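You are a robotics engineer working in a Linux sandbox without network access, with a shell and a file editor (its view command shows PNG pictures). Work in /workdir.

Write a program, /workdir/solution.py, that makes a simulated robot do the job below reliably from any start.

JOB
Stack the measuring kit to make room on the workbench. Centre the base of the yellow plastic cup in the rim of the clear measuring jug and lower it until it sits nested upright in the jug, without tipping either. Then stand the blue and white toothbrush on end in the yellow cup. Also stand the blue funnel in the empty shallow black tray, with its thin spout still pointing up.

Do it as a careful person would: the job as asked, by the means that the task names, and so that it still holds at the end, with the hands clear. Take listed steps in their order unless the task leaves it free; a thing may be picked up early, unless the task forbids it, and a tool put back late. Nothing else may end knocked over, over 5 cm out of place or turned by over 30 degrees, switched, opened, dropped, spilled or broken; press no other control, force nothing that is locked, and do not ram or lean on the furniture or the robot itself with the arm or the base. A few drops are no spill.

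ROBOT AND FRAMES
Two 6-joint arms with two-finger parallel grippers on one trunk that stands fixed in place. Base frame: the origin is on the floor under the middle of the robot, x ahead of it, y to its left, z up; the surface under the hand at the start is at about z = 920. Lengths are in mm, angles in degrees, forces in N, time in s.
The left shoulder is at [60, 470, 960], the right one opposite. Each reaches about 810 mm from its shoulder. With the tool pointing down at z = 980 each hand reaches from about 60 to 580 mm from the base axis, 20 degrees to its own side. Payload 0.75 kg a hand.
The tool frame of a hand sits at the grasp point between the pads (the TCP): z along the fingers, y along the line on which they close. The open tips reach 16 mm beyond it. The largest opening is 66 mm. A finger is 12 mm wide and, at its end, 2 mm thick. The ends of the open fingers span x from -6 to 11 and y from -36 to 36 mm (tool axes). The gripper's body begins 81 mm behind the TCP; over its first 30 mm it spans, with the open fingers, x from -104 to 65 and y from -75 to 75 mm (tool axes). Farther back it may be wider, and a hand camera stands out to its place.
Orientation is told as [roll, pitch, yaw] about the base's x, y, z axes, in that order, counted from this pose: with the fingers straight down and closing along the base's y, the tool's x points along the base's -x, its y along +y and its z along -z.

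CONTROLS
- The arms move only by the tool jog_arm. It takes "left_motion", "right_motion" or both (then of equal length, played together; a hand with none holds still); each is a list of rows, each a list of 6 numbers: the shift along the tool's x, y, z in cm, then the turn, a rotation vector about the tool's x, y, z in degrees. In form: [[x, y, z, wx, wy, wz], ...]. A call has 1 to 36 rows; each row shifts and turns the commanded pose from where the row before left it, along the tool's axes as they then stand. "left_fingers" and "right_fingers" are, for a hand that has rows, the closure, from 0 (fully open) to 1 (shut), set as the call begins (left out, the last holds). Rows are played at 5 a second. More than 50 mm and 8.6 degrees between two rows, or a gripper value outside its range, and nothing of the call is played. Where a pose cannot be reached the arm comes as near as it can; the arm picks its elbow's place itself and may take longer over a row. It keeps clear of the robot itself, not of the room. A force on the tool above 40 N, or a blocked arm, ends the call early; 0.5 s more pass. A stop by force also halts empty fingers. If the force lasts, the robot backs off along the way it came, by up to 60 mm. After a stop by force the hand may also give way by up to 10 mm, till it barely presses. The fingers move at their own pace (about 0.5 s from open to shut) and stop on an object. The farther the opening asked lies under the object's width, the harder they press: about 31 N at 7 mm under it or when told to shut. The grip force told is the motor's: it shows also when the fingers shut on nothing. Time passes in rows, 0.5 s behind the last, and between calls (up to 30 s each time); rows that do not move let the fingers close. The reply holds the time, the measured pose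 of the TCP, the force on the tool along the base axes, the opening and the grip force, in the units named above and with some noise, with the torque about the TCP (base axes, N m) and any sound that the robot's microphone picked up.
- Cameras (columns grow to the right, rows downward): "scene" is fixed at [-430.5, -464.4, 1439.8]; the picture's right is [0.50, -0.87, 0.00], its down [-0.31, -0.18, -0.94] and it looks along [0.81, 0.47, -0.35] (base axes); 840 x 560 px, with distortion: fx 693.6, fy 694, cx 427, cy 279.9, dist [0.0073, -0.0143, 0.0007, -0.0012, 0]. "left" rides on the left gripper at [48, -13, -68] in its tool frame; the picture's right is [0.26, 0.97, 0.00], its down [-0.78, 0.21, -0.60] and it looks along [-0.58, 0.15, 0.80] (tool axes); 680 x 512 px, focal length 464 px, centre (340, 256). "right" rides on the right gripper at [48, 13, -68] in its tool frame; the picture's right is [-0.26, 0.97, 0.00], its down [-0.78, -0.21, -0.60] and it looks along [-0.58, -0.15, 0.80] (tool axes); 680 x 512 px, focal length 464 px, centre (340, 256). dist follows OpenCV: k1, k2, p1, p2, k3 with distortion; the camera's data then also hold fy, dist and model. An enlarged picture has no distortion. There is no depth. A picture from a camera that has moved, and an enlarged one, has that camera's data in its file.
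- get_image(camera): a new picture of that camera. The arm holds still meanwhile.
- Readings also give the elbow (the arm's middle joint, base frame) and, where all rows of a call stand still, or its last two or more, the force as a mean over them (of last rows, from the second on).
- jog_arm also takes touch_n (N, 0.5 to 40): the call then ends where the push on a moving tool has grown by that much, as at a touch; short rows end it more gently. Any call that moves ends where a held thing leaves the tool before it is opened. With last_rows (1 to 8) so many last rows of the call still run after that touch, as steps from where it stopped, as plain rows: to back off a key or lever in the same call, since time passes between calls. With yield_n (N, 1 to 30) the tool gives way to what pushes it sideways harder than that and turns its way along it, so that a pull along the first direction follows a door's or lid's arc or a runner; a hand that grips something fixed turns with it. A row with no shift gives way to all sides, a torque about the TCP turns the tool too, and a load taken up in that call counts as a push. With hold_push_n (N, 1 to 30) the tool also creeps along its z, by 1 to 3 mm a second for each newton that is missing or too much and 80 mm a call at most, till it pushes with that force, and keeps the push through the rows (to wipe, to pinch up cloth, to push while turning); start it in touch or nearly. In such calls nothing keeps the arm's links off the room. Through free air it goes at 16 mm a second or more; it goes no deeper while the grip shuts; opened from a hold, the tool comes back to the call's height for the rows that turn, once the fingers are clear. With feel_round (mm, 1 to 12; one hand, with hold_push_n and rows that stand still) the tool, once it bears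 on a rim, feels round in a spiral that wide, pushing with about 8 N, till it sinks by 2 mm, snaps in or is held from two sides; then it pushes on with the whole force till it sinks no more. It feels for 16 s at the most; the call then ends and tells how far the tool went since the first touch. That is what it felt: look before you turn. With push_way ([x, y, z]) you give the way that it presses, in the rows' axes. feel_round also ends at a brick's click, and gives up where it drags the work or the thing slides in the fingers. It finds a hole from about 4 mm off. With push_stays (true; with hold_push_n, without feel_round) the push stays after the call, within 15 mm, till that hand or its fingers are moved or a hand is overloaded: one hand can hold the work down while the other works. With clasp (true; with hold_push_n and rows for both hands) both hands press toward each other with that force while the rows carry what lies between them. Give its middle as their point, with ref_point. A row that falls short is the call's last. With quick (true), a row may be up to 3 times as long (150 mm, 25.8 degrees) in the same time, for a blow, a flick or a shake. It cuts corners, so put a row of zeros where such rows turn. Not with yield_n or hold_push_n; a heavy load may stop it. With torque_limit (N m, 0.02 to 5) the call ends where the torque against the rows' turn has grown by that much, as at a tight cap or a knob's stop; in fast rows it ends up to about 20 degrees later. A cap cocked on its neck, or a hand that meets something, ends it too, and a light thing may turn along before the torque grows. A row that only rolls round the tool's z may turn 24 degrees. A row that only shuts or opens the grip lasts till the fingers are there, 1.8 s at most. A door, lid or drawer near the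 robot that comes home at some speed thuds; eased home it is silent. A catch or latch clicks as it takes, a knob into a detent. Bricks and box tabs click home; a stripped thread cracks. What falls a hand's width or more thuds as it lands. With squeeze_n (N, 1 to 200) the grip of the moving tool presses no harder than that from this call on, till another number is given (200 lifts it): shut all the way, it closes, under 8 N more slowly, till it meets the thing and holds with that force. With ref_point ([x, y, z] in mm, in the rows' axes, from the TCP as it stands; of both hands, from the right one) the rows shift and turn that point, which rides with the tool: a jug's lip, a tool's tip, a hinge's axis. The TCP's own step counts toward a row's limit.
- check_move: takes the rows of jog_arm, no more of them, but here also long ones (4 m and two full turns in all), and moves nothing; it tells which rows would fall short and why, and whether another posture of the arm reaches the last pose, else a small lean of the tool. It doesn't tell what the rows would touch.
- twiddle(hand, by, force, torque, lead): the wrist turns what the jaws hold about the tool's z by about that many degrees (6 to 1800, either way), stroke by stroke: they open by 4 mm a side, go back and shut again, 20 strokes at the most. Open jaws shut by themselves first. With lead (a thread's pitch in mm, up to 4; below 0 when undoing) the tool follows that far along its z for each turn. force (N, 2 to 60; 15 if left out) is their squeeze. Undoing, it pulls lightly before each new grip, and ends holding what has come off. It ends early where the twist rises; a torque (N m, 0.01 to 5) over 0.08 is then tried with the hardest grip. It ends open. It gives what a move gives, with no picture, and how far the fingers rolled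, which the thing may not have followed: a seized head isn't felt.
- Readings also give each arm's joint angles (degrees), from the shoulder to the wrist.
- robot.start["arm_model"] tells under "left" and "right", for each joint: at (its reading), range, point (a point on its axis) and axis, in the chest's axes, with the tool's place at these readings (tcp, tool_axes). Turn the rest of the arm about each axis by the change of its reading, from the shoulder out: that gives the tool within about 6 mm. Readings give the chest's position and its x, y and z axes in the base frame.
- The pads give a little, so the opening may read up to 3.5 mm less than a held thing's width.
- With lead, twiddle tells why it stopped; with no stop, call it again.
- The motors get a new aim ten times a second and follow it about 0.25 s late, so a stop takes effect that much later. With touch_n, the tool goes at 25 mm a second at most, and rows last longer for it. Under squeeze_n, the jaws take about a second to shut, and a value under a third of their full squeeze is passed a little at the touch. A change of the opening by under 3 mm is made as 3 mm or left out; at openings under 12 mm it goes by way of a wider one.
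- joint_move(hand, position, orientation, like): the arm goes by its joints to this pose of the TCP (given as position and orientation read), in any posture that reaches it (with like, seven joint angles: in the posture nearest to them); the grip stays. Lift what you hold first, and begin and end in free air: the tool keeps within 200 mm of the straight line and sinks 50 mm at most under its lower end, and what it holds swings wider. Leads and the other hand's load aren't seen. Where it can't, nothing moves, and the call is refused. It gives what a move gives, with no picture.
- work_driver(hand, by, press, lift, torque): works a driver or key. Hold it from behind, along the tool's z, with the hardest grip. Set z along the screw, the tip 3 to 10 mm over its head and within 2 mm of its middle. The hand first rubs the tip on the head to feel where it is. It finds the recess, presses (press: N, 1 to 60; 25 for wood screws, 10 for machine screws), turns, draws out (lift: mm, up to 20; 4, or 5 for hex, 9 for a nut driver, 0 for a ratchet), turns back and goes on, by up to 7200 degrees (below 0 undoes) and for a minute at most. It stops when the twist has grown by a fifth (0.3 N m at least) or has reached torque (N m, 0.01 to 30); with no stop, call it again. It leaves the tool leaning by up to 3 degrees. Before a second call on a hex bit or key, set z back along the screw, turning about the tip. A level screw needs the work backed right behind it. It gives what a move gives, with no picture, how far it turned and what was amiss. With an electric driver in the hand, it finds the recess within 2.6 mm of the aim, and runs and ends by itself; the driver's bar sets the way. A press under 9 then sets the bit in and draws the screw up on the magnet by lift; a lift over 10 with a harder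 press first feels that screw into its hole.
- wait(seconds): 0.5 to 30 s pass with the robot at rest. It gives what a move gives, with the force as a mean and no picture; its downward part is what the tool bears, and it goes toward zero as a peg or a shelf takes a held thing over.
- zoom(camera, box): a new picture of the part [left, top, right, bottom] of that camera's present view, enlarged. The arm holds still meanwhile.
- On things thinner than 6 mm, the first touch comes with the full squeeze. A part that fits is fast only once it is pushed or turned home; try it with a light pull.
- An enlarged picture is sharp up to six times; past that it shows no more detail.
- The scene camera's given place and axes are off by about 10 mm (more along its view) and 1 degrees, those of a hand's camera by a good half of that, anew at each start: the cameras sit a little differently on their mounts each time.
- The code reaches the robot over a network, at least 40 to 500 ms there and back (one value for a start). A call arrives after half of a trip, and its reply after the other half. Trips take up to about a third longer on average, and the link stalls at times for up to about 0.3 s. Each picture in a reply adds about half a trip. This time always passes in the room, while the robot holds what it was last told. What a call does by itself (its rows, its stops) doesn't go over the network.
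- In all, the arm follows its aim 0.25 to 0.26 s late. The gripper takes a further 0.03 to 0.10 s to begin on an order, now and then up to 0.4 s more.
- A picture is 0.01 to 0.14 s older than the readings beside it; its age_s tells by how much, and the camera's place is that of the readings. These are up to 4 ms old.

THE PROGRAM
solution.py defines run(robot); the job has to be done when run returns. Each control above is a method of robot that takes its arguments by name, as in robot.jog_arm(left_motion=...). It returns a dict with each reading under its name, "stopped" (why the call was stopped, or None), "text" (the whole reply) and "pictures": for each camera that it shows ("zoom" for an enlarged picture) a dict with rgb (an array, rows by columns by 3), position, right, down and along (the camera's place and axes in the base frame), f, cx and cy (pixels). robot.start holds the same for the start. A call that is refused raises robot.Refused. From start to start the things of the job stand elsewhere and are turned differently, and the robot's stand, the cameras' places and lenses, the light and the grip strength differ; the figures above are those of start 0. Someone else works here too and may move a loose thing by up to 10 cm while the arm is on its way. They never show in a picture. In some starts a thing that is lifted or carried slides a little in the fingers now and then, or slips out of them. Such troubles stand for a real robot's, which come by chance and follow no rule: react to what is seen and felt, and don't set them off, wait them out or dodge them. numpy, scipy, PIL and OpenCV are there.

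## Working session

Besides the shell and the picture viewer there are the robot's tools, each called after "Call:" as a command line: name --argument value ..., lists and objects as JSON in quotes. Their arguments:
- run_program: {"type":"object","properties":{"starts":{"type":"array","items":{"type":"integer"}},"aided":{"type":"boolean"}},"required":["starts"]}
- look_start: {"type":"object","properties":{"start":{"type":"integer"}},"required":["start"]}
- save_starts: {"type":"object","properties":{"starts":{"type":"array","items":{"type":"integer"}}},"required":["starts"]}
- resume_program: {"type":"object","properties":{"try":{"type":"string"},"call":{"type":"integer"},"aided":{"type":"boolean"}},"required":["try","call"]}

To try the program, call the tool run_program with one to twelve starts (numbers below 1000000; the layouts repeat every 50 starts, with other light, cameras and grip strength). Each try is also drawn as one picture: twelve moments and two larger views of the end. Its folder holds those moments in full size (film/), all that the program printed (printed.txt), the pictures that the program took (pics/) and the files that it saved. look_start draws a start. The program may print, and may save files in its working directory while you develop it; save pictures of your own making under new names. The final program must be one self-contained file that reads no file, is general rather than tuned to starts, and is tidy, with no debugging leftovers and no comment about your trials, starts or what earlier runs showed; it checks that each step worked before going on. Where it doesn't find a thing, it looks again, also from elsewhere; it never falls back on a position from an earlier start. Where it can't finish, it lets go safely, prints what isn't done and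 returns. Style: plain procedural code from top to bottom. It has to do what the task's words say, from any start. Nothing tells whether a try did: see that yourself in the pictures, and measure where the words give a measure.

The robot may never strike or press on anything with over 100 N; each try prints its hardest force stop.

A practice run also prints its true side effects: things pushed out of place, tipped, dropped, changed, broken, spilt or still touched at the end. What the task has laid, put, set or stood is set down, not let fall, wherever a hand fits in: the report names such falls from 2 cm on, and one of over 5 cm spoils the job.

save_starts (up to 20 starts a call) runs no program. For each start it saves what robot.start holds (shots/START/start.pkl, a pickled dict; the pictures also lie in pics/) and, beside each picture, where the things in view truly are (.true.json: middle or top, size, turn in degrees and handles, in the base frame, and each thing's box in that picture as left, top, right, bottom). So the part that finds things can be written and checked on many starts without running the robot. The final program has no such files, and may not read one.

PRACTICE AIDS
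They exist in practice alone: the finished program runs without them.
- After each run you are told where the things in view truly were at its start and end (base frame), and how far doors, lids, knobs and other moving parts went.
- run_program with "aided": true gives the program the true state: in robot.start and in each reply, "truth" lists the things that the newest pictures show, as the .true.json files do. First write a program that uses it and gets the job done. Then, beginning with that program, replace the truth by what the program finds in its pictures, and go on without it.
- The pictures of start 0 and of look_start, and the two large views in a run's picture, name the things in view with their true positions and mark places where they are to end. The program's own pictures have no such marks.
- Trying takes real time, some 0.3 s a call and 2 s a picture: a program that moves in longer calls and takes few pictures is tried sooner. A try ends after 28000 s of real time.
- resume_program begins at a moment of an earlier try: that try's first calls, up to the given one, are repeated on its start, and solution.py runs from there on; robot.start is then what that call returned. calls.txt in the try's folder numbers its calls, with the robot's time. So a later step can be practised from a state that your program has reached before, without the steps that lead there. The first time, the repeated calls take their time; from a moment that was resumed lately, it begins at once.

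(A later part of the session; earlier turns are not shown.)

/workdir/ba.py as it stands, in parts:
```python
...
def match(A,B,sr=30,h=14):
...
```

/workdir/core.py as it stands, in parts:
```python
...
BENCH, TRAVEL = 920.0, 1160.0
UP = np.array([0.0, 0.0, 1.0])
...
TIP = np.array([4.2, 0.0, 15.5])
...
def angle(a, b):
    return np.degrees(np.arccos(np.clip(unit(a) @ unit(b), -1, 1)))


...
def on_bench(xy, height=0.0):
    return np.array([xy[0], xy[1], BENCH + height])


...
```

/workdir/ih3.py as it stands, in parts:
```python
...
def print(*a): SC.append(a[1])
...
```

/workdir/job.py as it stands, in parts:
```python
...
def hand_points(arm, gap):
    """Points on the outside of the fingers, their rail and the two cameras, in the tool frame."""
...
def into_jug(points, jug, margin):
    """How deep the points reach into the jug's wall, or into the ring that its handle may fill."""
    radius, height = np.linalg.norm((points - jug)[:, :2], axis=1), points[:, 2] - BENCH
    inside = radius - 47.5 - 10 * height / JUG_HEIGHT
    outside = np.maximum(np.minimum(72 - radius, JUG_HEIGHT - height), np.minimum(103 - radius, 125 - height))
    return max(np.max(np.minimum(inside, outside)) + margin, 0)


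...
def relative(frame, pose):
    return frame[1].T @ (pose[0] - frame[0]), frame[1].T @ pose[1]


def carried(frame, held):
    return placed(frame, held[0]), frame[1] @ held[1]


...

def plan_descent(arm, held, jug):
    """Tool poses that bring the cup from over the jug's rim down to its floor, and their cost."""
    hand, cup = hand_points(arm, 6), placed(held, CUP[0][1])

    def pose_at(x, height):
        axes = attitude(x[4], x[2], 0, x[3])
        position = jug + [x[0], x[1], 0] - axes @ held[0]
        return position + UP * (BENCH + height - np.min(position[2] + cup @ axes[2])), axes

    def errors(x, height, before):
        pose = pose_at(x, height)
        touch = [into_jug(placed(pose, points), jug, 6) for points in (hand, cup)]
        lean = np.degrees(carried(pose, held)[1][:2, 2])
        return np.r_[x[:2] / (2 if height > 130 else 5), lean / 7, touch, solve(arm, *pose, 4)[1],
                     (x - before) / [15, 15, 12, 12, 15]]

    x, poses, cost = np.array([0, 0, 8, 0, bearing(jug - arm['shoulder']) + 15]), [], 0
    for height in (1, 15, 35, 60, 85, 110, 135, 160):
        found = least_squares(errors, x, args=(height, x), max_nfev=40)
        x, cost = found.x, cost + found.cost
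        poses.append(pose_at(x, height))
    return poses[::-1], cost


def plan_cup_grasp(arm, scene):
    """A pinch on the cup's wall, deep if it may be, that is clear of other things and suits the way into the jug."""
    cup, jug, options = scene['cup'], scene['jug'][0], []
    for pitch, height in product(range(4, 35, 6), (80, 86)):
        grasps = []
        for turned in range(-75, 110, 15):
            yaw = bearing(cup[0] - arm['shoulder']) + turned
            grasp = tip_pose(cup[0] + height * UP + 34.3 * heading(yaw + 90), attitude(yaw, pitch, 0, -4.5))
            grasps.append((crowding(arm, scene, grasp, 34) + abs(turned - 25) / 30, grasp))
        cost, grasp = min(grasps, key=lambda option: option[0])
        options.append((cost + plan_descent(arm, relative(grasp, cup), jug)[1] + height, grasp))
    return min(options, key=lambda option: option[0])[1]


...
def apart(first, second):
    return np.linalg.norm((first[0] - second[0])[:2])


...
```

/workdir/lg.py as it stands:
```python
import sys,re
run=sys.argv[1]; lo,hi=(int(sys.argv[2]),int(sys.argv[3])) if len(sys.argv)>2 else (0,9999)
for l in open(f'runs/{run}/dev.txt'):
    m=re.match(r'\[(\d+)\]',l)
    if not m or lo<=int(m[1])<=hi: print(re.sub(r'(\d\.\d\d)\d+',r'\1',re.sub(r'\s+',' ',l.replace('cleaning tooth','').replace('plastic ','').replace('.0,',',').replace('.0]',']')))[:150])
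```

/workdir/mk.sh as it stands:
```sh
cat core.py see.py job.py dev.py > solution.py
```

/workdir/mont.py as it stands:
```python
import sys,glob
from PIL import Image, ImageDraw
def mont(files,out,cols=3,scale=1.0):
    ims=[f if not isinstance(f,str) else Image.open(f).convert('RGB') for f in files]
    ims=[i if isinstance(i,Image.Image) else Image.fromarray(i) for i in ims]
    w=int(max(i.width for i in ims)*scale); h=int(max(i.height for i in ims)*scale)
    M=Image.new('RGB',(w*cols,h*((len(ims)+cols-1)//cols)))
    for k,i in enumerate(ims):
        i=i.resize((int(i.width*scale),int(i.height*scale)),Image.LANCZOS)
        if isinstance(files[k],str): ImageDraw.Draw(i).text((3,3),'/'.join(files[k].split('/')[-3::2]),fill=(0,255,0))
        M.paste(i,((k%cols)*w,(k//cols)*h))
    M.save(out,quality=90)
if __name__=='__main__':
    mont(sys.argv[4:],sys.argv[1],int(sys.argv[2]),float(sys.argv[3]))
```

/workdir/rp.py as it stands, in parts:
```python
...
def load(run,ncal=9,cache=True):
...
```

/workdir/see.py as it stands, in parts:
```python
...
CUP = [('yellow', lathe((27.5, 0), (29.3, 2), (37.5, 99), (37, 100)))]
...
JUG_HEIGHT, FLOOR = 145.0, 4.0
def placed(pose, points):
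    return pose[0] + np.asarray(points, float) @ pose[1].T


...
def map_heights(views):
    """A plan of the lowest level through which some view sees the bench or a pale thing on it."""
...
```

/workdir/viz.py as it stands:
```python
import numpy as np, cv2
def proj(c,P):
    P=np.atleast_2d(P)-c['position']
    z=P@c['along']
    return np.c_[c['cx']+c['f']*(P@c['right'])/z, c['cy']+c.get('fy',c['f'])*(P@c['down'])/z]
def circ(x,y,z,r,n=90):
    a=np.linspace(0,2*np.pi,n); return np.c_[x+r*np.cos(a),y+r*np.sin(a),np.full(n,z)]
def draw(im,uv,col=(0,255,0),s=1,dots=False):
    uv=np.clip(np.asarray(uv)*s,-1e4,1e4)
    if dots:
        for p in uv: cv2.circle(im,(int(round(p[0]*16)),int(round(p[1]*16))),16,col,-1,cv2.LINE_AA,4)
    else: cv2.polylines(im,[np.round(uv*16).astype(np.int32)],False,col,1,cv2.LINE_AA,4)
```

```bash
cd /workdir && cp solution.py solution_015.py && cat > ct.py <<'EOF'
import pickle,glob,re,sys,numpy as np
for d in sorted(sum([glob.glob(f'runs/{p}*/dev.txt') for p in sys.argv[1:]],[])):
    run=d.split('/')[1]
    lines=open(d).read().split('\n')
    downs=[int(re.match(r'\[(\d+)\]',l)[1]) for l in lines if re.match(r'\[\d+\] down',l)]
    if not downs: continue
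    L=pickle.load(open(f'runs/{run}/log.pkl','rb')); T={}; H=[]
    for n,a,r in L:
        for t in r.get('truth') or []: T[t['name']+('^' if 'top' in t else '')]=t
        H.append(dict(T))
    c=downs[0]
    def off(k):
        t=H[k]['plastic cup']; j=H[min(k,len(H)-1)].get('jug^') or H[-1].get('jug^')
        return '%3d %3d z%4d t%d'%(t['centre'][0]-j['top'][0],t['centre'][1]-j['top'][1],t['centre'][2],t['tilt']) if j else '?'
    j0=[h['jug^']['top'] for h in H if 'jug^' in h]
    print(run[:12].ljust(12),' | '.join(off(k) for k in (c-4,c-2,c,c+1,c+2,len(H)-1)),'jug moved',j0 and np.subtract(j0[-1],j0[0])[:2])
EOF
python ct.py 012 014
```

```text
012_start1    -8 -10 z1136 t10 |   1  -1 z1027 t1 |   4  -2 z 978 t10 |   1  -3 z 977 t7 |  -7   3 z 974 t0 |  -7   3 z 974 t0 jug moved [0. 0.]
012_start10   -4  -4 z1131 t4 |  -1  -1 z1027 t1 |   4  -1 z 978 t10 |   2  -1 z 977 t7 |  -8   2 z 974 t0 |  -8   2 z 974 t0 jug moved [0. 0.]
012_start11   -5  -5 z1134 t6 |  -1  -1 z1026 t1 |   4  -4 z 979 t6 |   2  -3 z 975 t3 |  -1  -2 z 974 t0 |  -2  -4 z 974 t0 jug moved [0. 0.]
012_start12    1  -1 z1023 t1 |   7  -3 z 989 t6 |   4  -2 z 978 t10 |   2  -2 z 977 t6 |  -6   1 z 974 t0 |  -6   1 z 974 t0 jug moved [0. 0.]
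012_start13    7  -4 z 988 t7 |   5   0 z 989 t7 |   3  -2 z 978 t11 |   1  -1 z 977 t7 |  -9   6 z 974 t0 |  -9   6 z 974 t0 jug moved [0. 0.]
012_start14    0  -3 z1027 t0 |   5  -2 z 991 t6 |   5  -3 z 978 t9 |   3  -4 z 977 t7 |  -6   1 z 974 t0 |  -6   1 z 974 t0 jug moved [0. 0.]
012_start17    0  -2 z1029 t1 |   7  -1 z 989 t7 |   2  -1 z 978 t11 |   3  -2 z 976 t4 |   4  -2 z 974 t0 |   3  -3 z 974 t0 jug moved [0. 0.]
012_start18    7  -2 z 982 t6 |   6  -2 z 986 t6 |   4  -2 z 978 t10 |   1  -2 z 977 t6 |  -7   3 z 974 t0 |  -7   3 z 974 t0 jug moved [0. 0.]
012_start19   -6  -5 z1026 t3 |   1  -7 z 990 t8 |  -2  -5 z 979 t12 |  -2  -8 z 976 t4 |  -7  -6 z 974 t0 |  -7  -6 z 974 t0 jug moved [0. 0.]
012_start3    -1  -3 z1026 t1 |   5  -4 z 988 t6 |   1  -3 z 978 t10 |  -2  -3 z 977 t6 | -10   1 z 974 t0 | -10   1 z 974 t0 jug moved [0. 0.]
012_start54    5  -1 z 989 t6 |   6  -1 z 989 t5 |   3   0 z 978 t9 |   1   0 z 976 t6 |  -6   2 z 974 t0 |  -6   2 z 974 t0 jug moved [0. 0.]
012_start8     1  -1 z1024 t1 |   5  -2 z 989 t6 |   5  -1 z 978 t9 |   2  -2 z 976 t6 |  -5  -2 z 974 t0 |  -5  -2 z 974 t0 jug moved [0. 0.]
014_start102  -8  -3 z 992 t15 |  -8  -2 z 993 t15 |  -7  -1 z 980 t18 | -10  -1 z 979 t13 | -15   7 z 974 t0 | -15   7 z 974 t0 jug moved [-2.  0.]
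014_start104   5  -2 z 990 t7 |   4   1 z 994 t6 |   2  -1 z 978 t10 |   0  -1 z 977 t7 |  -9   2 z 974 t0 |  -9   2 z 974 t0 jug moved [0. 0.]
014_start107  -1  -4 z1034 t1 |   6  -3 z 992 t7 |   6  -2 z 977 t8 |   3  -2 z 976 t5 |  -4   2 z 974 t0 |  -4   2 z 974 t0 jug moved [0. 0.]
014_start111   7  -2 z 990 t6 |   7  -3 z 987 t6 |   6  -4 z 977 t7 |   5  -3 z 976 t4 |   0  -1 z 974 t0 |   1  -2 z 974 t0 jug moved [0. 0.]
014_start113   6  -1 z 985 t8 |   6   1 z 990 t8 |   1   3 z 978 t11 |  -2   3 z 977 t8 | -12   9 z 974 t0 | -12   9 z 974 t0 jug moved [0. 0.]
014_start115   1  -6 z1125 t1 |   1  -1 z1020 t1 |   4  -2 z 977 t8 |   2  -2 z 976 t5 |  -4   1 z 974 t0 |  -4   1 z 974 t0 jug moved [0. 0.]
014_start116   1  -5 z 995 t7 |   0  -6 z 992 t8 |  -1  -3 z 982 t11 |  -4  -2 z 977 t7 | -10   7 z 974 t0 | -11   7 z 974 t0 jug moved [0. 0.]
014_start117  -6  -8 z1134 t12 |   1  -1 z1031 t1 |   5  -1 z 978 t12 |   2  -2 z 977 t8 |  -8   2 z 974 t0 |  -9   2 z 974 t0 jug moved [0. 0.]
014_start55   -5  -5 z1132 t8 |  -1  -1 z1027 t1 |   2   0 z 979 t13 |  -2  -2 z 978 t9 |  -9   5 z 974 t0 |  -9   5 z 974 t0 jug moved [0. 0.]
014_start64    4   2 z1026 t4 |   5  -1 z 990 t8 |   4   0 z 978 t11 |   1   0 z 977 t8 |  -8   6 z 974 t0 |  -8   6 z 974 t0 jug moved [0. 0.]
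```

```bash
cd /workdir && cat kin.py; python lg.py 014_start102 40 80
```

```text
"""kinematic dry run: perfect robot, truth instead of pictures; reports unreachable moves and clearances"""
import sys,pickle,builtins,traceback
from multiprocessing import Pool
from rp import *
for f in ('core','see','job'): exec(open(f+'.py').read())
LAY=pickle.load(open('layouts.pkl','rb'))
A0,V0=load('010_start0')
H=map_heights(A0['right']['views']+A0['left']['views'])*0
def one(seed):
    rng=np.random.default_rng(seed); l=LAY[seed%20]; notes=[]
    def P(n,z=0): t=l[n]; return on_bench(t.get('centre',t.get('top')),z),turn('z',t['yaw'])
    W={'cup':(P('plastic cup')[0],np.eye(3)),'funnel':P('funnel'),'tray':P('draining tray')}
    W['jug']=(P('jug^')[0] if 'jug^' in l else P('measuring jug')[0] if 'measuring jug' in l else on_bench((420,-90)),np.eye(3))
    b=P('cleaning toothbrush',5); W['brush']=(b[0],b[1]@turn('y',90))
    who=None
    if seed>=20:
        who=['cup','brush','funnel','cup','jug','tray'][(seed//20)%6]
        for _ in range(100):
            p=W[who][0]+rng.uniform(45,100)*heading(rng.uniform(0,360)); R={'cup':40,'brush':20,'funnel':70,'tray':100,'jug':75}
            def pts(n,p): return [p+W[n][1][:,2]*k for k in (-90,-45,0,45,90)] if n=='brush' else [p]
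            if 300<p[0]<620 and all(np.linalg.norm((a-c)[:2])>R[who]+R[n]+10 for n in R if n!=who for a in pts(who,p) for c in pts(n,W[n][0])): W[who]=(p,W[who][1]); break
    G=globals(); arms={h:dict(a) for h,a in A0.items()}; held={}; worst={}
    for a in arms.values():
        a['offset']=np.r_[0,rng.normal(0,[.3,.3,2,2,2])]; a['q']=inverse(a,*station(a,*SURVEY[-1]))-a['offset']; a['read']=forward(a,a['q']); a['gap']=66
    def note(k,v):
        if v>worst.get(k,(0,))[0]: worst[k]=(round(v),sys._getframe(3).f_code.co_name+'<'+sys._getframe(4).f_code.co_name+'<'+sys._getframe(5).f_code.co_name)
    def play(arm,path,gap=None,*a,**k):
        if gap is not None:
            if gap==0:
                n=min(('cup','brush','funnel'),key=lambda n:np.linalg.norm((W[n][0]-tip(arm))[:2])); held[arm['hand']]=(n,relative(tool(arm),W[n])); gap={'cup':3,'brush':8,'funnel':15}[n]
            elif arm['hand'] in held:
                n=held.pop(arm['hand'])[0]
                if n=='cup': W['cup']=(on_bench(W['cup'][0]),np.eye(3)); notes.append('off%d'%apart(W['cup'],W['jug']))
                if n=='funnel': W['funnel']=(on_bench(W['funnel'][0]),W['funnel'][1])
            arm['gap']=gap
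        for q in path:
            arm['q']=q-arm['offset']; arm['read']=forward(arm,arm['q']); T=tool(arm); pts=placed(T,hand_points(arm,arm['gap']))
            note('hand-jug',into_jug(pts,W['jug'][0],0)); note('hand-bench',BENCH-3-pts[:,2].min())
            if arm['hand'] in held:
                n,h=held[arm['hand']]; W[n]=carried(T,h); p=np.vstack([placed(W[n],x) for _,x in GRIPS[n][0]]); note(n+'-jug',into_jug(p,W['jug'][0],3)); note(n+'-bench',BENCH-4-p[:,2].min())
            if W['brush'][0][2]>1000 and held.get(arm['hand'],[0])[0]!='brush' and arm['gap']>30:
                d=np.linalg.norm((pts-W['jug'][0])[:,:2],axis=1); note('hand-brush',np.max(np.minimum(75-d,1130-pts[:,2])))
        return True
    G['play']=play; G['look']=lambda arm:{'position':np.zeros(3)}
    for n in FINDERS: FINDERS[n]=(lambda n:lambda v,a:W['cup' if n=='nested cup' else n])(n)
    G['find_nested_cup']=FINDERS['cup']; G['find_tray']=FINDERS['tray']; G['find_jug']=FINDERS['jug']
    G['fit']=lambda t,p,*a,**k:(p,100,1.0)
    G['tray_outline']=lambda *a:0; G['in_tray']=lambda v,f:apart(f,W['tray'])<20; G['find_funnel']=FINDERS['funnel']
    G['brush_in_hand']=lambda a,h,v:h
    G['jug_around']=lambda v,c:W['jug'] if apart(c,W['jug'])<26 else None
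    G['stands_in']=lambda v,c:W['brush'][0][2]>1000
    G['print']=lambda *a:notes.append(a[0]) if str(a[0]).startswith(('putting','the ')) or (a[0]=='brush cost' and a[1]>15 and notes.append('cost%d'%a[1])) else None
    go0=G.setdefault('go0',G['go']); f0=G.setdefault('f0',G['follow'])
    def go(arm,pose,*a,**k):
        if inverse(arm,*pose) is None: notes.append('unreach:'+sys._getframe(1).f_code.co_name+'<'+sys._getframe(2).f_code.co_name+str(solve(arm,*pose)[0].round()))
        elif k.get('straight',True) and line_path(arm,tool(arm),pose,a[0] if a else 30) is None: notes.append('noline:'+sys._getframe(1).f_code.co_name+'<'+sys._getframe(2).f_code.co_name)
        return go0(arm,pose,*a,**k)
    def follow(*a,**k):
        r=f0(*a,**k)
        if not r: notes.append('nofollow:'+sys._getframe(1).f_code.co_name)
        return r
    G['go']=go; G['follow']=follow
    scene=dict(W,heights=H.copy())
    try: r=[nest_cup(arms['right'],arms['left'],scene)]; r+=[r[0] and stand_brush(arms['right'],arms['left'],scene),stand_funnel(arms['left'],arms['right'],scene)]
    except Exception: return seed,traceback.format_exc()
    notes=list(dict.fromkeys(notes)); worst={k:v for k,v in worst.items() if v[0]>0}
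    if all(r) and not worst and len(notes)==1 and int(notes[0][3:])<16: return None
    return seed,who,who and W[who][0][:2].round(),r,notes[:5],worst
if __name__=='__main__':
    with Pool() as p:
        for r in p.imap(one,range(int(sys.argv[1]),int(sys.argv[2]))):
            if r: builtins.print(*r)
[41] close cup 73 1.0 [-0. -0.9 3.1] 0.0 
[42] T cup [464, -296, 970] tilt 0 yaw -93.0 
[43] T cup [461, -297, 970] tilt 0 yaw -93.0 
[47] close cup 0 0.0 [0. 0. 0.] 0.0 
[47] the cup is not where it was 
[56] post jug [-3.2 -1.6 0. ] 
[59] close cup 75 1.0 [ 1.1 -0.4 2.4] 0.0 
[63] close cup 65 1.02 [-0.1 -0.3 -0.1] 0.0 
[66] T cup [459, -299, 971] tilt 1 yaw -99.0 
[67] T cup [459, -299, 991] tilt 1 yaw -99.0 
[68] in hand 1 21 0.91 [ 42.6 -27.7 93.2] [-26.1 -4.1 -50.9] was [ 44.4 -27.4 93.5] [-26.8 -4.4 -50.5] gap 2.8 
[69] T cup [460, -296, 1149] tilt 1 yaw -99.0 
[70] T cup [555, -149, 1126] tilt 8 yaw -101.0 
[71] in hand 1 26 0.59 [ 42.6 -27.8 93.7] [-26.3 -4.1 -50.7] was [ 42.6 -27.7 93.2] [-26.1 -4.1 -50.9] gap 2.8 
[72] watch jug [-0.8 -0. 0. ] False 
[73] T cup [562, -145, 1017] tilt 1 yaw -112.0 
[74] in hand 1 28 0.55 [ 39.2 -28.3 96.7] [-28.7 -4.8 -49.4] was [ 42.6 -27.8 93.7] [-26.3 -4.1 -50.7] gap 2.8 
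[75] T cup [555, -151, 992] tilt 15 yaw -116.0 
[76] T cup [556, -150, 991] tilt 15 yaw -116.0 
[77] T cup [555, -150, 993] tilt 15 yaw -116.0 
[78] T cup [555, -150, 992] tilt 14 yaw -116.0 
[79] T cup [554, -149, 980] tilt 18 yaw -116.0 
[79] T jug^ [561, -148, 924] tilt None yaw 178.0 
[79] T measuring jug [546, -147, 992] tilt 0 yaw 178.0 
[79] down [-0.1 -0.4 2.1] 
[80] T cup [551, -149, 979] tilt 13 yaw -123.0 
```

```bash
cd /workdir && cat > pd.py <<'EOF'
import sys
from rp import *
for f in ('core','see','job'): exec(open(f+'.py').read())
LAY=pickle.load(open('layouts.pkl','rb'))
A0,V0=load('010_start0'); arm=A0['right']; arm['offset']=np.zeros(6)
H=map_heights(A0['right']['views']+A0['left']['views'])*0
src=open('job.py').read(); src=src[src.index('def plan_descent'):src.index('def plan_cup_grasp')]
def clear(points,jug):
    radius, height = np.linalg.norm((points - jug)[:, :2], axis=1), points[:, 2] - BENCH
    inside = radius - 47.5 - 10 * height / JUG_HEIGHT
    outside = np.maximum(np.minimum(72 - radius, JUG_HEIGHT - height), np.minimum(103 - radius, 125 - height))
    return -np.max(np.minimum(inside, outside))
def trial(name,*reps):
    s=src
    for a,b in reps: assert a in s; s=s.replace(a,b)
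    exec(s,globals()); out=[]
    for l in [LAY[k] for k in range(0,20,2)]:
        def P(n,z=0): t=l[n]; return on_bench(t.get('centre',t.get('top')),z),np.eye(3)
        sc={'cup':P('plastic cup'),'heights':H}; sc['jug']=P('jug^') if 'jug^' in l else P('measuring jug') if 'measuring jug' in l else (on_bench((420,-90)),np.eye(3))
        g=plan_cup_grasp(arm,sc); held=relative(g,sc['cup']); poses,cost=plan_descent(arm,held,sc['jug'][0]); c=carried(poses[-1],held)
        out.append([apart(c,sc['jug']),angle(c[1][:,2],UP),min(clear(placed(p,hand_points(arm,6)),sc['jug'][0]) for p in poses),min(clear(placed(carried(p,held),CUP[0][1]),sc['jug'][0]) for p in poses),placed(g,TIP)[2]-BENCH,angle(g[1][:,2],-UP)])
    print(name); print(np.array(out).T)
if __name__=='__main__':
    trial('now')
    m="touch = [into_jug(placed(pose, points), jug, 6) for points in (hand, cup)]"
    trial('5/3',(m,"touch = [into_jug(placed(pose, hand), jug, 5), into_jug(placed(pose, cup), jug, 3)]"))
    trial('5/3 x3',(m,"touch = [into_jug(placed(pose, hand), jug, 5), into_jug(placed(pose, cup), jug, 3)]"),("x[:2] / (2 if height > 130 else 5)","x[:2] / 2.5"))
EOF
time python pd.py
```

```text
now
[[ 7.4 10.6  3.7  6.7  5.2  7.4  5.   6.2  5.1  7.7]
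 [11.8 14.  10.1 11.5 10.8 11.8 10.7 11.2 10.7 11.9]
 [ 5.   2.4  4.3  4.9  4.6  5.   4.5  4.7  4.5  5. ]
 [ 4.6  3.9  3.7  4.4  4.   4.6  3.9  4.2  4.   4.6]
 [80.  86.  80.  80.  80.  80.  80.  80.  80.  80. ]
 [11.  28.3 11.  11.  11.  11.  11.  11.  11.  11. ]]
5/3
[[ 2.6  6.4  2.6  2.6  2.6  2.6  1.6  2.4  5.4  2.6]
 [ 9.8 12.8  9.8  9.8  9.8  9.8  9.6  9.8 11.9  9.8]
 [ 4.7  3.3  4.7  4.7  4.7  4.7  4.4  4.6  4.5  4.7]
 [ 2.9  1.1  2.9  2.9  2.9  2.9  2.3  2.8  2.4  2.9]
 [80.  86.  80.  80.  80.  80.  80.  80.  80.  80. ]
 [11.  22.4 11.  11.  11.  11.  11.  11.  16.6 11. ]]
5/3 x3
[[ 1.3  3.2  1.1  1.4  1.2  0.4  1.   1.2  0.9  1.4]
 [ 9.5 11.5  9.4  9.5  9.4  8.3  9.4  9.4  9.3  9.5]
 [ 4.4  3.   4.4  4.4  4.4  4.4  4.3  4.4  4.3  4.4]
 [ 2.2  0.7  2.1  2.2  2.1  2.5  2.1  2.1  2.1  2.2]
 [80.  86.  80.  80.  80.  80.  80.  80.  80.  80. ]
 [11.  22.4 11.  11.  11.   6.  11.  11.  11.  11. ]]
real	0m46.144s
user	0m45.365s
sys	0m0.317s
```

```bash
cd /workdir && python - <<'EOF'
s=open('job.py').read()
s=s.replace("touch = [into_jug(placed(pose, points), jug, 6) for points in (hand, cup)]","touch = [into_jug(placed(pose, hand), jug, 5), into_jug(placed(pose, cup), jug, 3)]")
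s=s.replace("x[:2] / (2 if height > 130 else 5)","x[:2] / 2.5")
open('job.py','w').write(s)
EOF
for r in 206 209 214; do ls runs/015_start$r/pics | tr '\n' ' ' | sed 's/\.json//g; s/\.png//g' | tr ' ' '\n' | uniq | tail -32 | tr '\n' ' '; echo; done; head -3 runs/015_start206/calls.txt; grep -n -i "stop\|left the" runs/015_start20[69]/calls.txt | head
```

```text
047_left 051_right 055_right 061_right 065_right 066_left 069_right 070_left 073_right 083_right 086_left 088_right 092_right 099_right 117_right 119_left 121_right 124_right 128_right 130_right 141_left 143_left 153_right 155_left 157_left 160_right 163_left 166_left 172_left 175_right 176_left 184_left 
062_right 064_right 067_right 069_left 073_right 079_right 085_right 089_right 090_left 092_right 107_right 109_left 111_right 115_right 118_right 132_right 134_left 137_right 140_right 145_right 155_left 157_left 165_right 168_left 170_left 172_right 177_left 179_left 187_left 191_right 192_left 201_left 
039_left 042_right 044_right 047_left 051_right 055_right 060_right 064_right 065_left 067_right 081_right 083_left 085_right 089_right 091_right 106_right 108_left 110_right 114_right 121_right 132_left 134_left 144_right 146_left 148_left 151_right 155_left 161_left 166_left 170_right 171_left 179_left 
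1 1.5 s jog_arm
2 1.7 s get_image
3 3.5 s jog_arm
```

View /workdir/runs/015_start209/film.png

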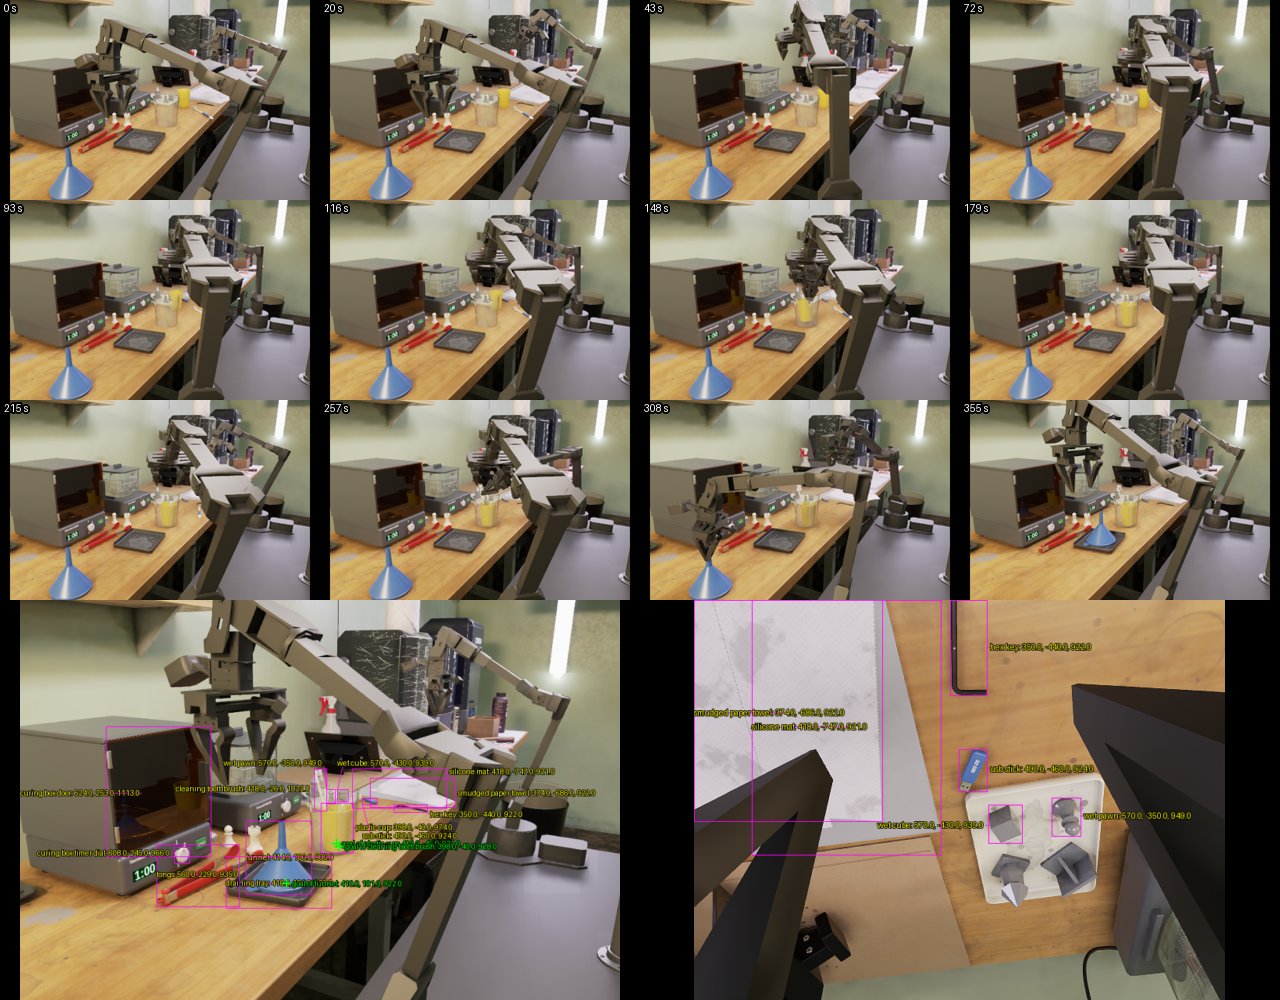

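```bash
cd /workdir && for f in $(grep -l "held thing left" runs/0*/dev.txt); do echo "== $f"; grep -B7 -A1 "held thing left" $f | sed 's/cleaning tooth//; s/  */ /g; s/\.0,/,/g' | cut -c1-110; done | head -80
```

```text
== runs/011_start17/dev.txt
[72] close brush 80 0.75 [ 1.2 -1.9 0. ]
[74] brush down [-0.2 0.1 1. ] 25.000000000000004
[75] brush up [0.6 0.2 3.5]
[76] T brush [309, -310, 929.0] tilt 1 yaw -56.0
[77] T brush [310, -309, 947.0] tilt 1 yaw -56.0
[78] T brush [308, -310, 1196.0] tilt 5 yaw -56.0
[79] T brush [505, -100, 928.0] tilt 11 yaw -21.0
[79] right arm stopped: stopped in row 19 (right hand): the held thing left the tool; the commanded pose is no
[83] stands 0.0
== runs/012_start17/dev.txt
[127] watch nested cup [0.6 0.3 0. ]
[127] in hand 1 38 0.52 [-36.8 1.4 39.5] [ 48.4 -1. -30.6] was [-38.8 0. 33.7] [ 51.9 -0.2 -24.4] gap 6.7
[128] T brush [404, -3, 1183.0] tilt 82 yaw 37.0
[129] watch nested cup [0.7 0.2 0. ]
[129] in hand 1 36 0.52 [-36.8 3.6 39.3] [ 48.1 -2.7 -31.1] was [-36.8 1.4 39.5] [ 48.4 -1. -30.6] gap 6.7
[130] T plastic cup [398, -12, 974.0] tilt 0 yaw 68.0
[130] T brush [413, -1, 1014.0] tilt 64 yaw 31.0
[130] right arm stopped: stopped in row 8 (right hand): the held thing left the tool; the commanded pose is no
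[135] stands 0.9
== runs/012_start18/dev.txt
[73] close brush 92 0.86 [-2.1 -0.4 0. ]
[79] close brush 92 0.79 [-1.9 -0.7 0. ]
[81] brush down [-0.4 -0.5 0.3] 24.99999999999999
[82] brush up [-0.3 -0.3 0.6]
[83] T brush [341, -396, 929.0] tilt 0 yaw -156.0
[84] T brush [339, -397, 947.0] tilt 0 yaw -156.0
[85] T brush [336, -402, 928.0] tilt 11 yaw -161.0
[85] right arm stopped: stopped in row 5 (right hand): the held thing left the tool; the commanded pose is now
[90] stands 0.0
== runs/013_start59/dev.txt
[153] T funnel [415, 465, 1021.0] tilt 1 yaw 88.0
[154] T funnel [414, 186, 1006.0] tilt 2 yaw 58.0
[155] watch tray None
[155] the tray is not where it was
[156] in hand 1 120 0.65 [ 15.2 0.3 135.7] [ -4.3 -0. -57.1] was [ 14.3 -0. 120.4] [ -4.2 -0.1 -57.1] gap 13.6
[156] putting the funnel back
[157] T funnel [415, 176, 986.0] tilt 0 yaw 57.0
[157] left arm stopped: stopped in row 6 (left hand): the held thing left the tool; the commanded pose is now 
[164] looking round for the funnel
== runs/013_start62/dev.txt
[72] close brush 95 0.88 [-0.4 0.2 0. ]
[74] close brush 97 0.77 [-1. 0.4 0. ]
[76] brush down [ 0.4 -1. 0.8] 24.999999999999975
[77] brush up [ 0.6 -1.4 1. ]
[78] T brush [403, -394, 929.0] tilt 3 yaw 174.0
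[79] T brush [402, -393, 946.0] tilt 3 yaw 174.0
[80] T brush [380, -393, 928.0] tilt 11 yaw 172.0
[80] right arm stopped: stopped in row 10 (right hand): the held thing left the tool; the commanded pose is no
[86] stands 0.0
== runs/014_start117/dev.txt
[169] close funnel 103 0.82 [-1.5 1.1 -2.3] 9.527585640484437
[171] close funnel 69 0.62 [-0.3 0.7 0.2] 9.527585640484437
[173] T funnel [341, 396, 991.0] tilt 9 yaw 15.0
[174] T funnel [340, 397, 1007.0] tilt 10 yaw 15.0
[175] T funnel [340, 397, 1008.0] tilt 10 yaw 15.0
[175] in hand 1 68 0.53 [ 11.5 0.9 108.6] [ -5.4 -0.1 -57. ] was [ 13.9 0.3 105.1] [ -6. -0.1 -57. ] gap 15.8
[176] T funnel [327, 434, 982.0] tilt 0 yaw 55.0
[176] left arm stopped: stopped in row 6 (left hand): the held thing left the tool; the commanded pose is now 
[183] in tray [244.3 110.8 0.3] 920.2903535254968
```

```bash
cd /workdir && sh mk.sh && python kin.py 0 60 | cut -c1-200 | head -20
```

```text
0 None None [True, True, True] ['off1'] {'cup-jug': (1, 'follow<lower_cup<nest_cup')}
1 None None [True, True, True] ['off1'] {'cup-jug': (1, 'follow<lower_cup<nest_cup')}
2 None None [True, True, True] ['off3', 'cost19'] {'cup-jug': (7, 'go<pinch<take_cup'), 'hand-jug': (8, 'go<lower_brush<stand_brush')}
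3 None None [True, True, True] ['off1'] {'cup-jug': (1, 'follow<lower_cup<nest_cup')}
4 None None [True, True, True] ['off1'] {'cup-jug': (1, 'follow<lower_cup<nest_cup')}
5 None None [True, True, True] ['off1'] {'cup-jug': (1, 'follow<lower_cup<nest_cup')}
6 None None [True, True, True] ['off1'] {'cup-jug': (1, 'follow<lower_cup<nest_cup')}
8 None None [True, True, True] ['off1'] {'cup-jug': (1, 'follow<lower_cup<nest_cup')}
9 None None [True, True, True] ['off1'] {'cup-jug': (1, 'follow<lower_cup<nest_cup')}
12 None None [True, True, True] ['off1'] {'cup-jug': (1, 'follow<lower_cup<nest_cup')}
13 None None [True, True, True] ['off1'] {'cup-jug': (1, 'follow<lower_cup<nest_cup')}
14 None None [True, True, True] ['off1'] {'cup-jug': (1, 'follow<lower_cup<nest_cup')}
15 None None [True, True, True] ['off0', 'cost26'] {'hand-jug': (5, 'go<close_in<take_brush')}
16 None None [True, True, True] ['off0', 'cost22'] {'cup-jug': (1, 'follow<lower_cup<nest_cup'), 'hand-jug': (1, 'go<take_brush<stand_brush')}
17 None None [True, True, True] ['off2'] {'cup-jug': (2, 'follow<lower_cup<nest_cup')}
18 None None [True, True, True] ['off1'] {'cup-jug': (1, 'follow<lower_cup<nest_cup')}
19 None None [True, True, True] ['off0'] {'cup-jug': (1, 'follow<lower_cup<nest_cup')}
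20 brush [421. -64.] [True, True, True] ['off1'] {'cup-jug': (1, 'follow<lower_cup<nest_cup')}
21 brush [459. -77.] [True, True, True] ['off1'] {'cup-jug': (1, 'follow<lower_cup<nest_cup')}
22 brush [ 580. -133.] [True, True, True] ['off3'] {'cup-jug': (7, 'go<pinch<take_cup')}
```

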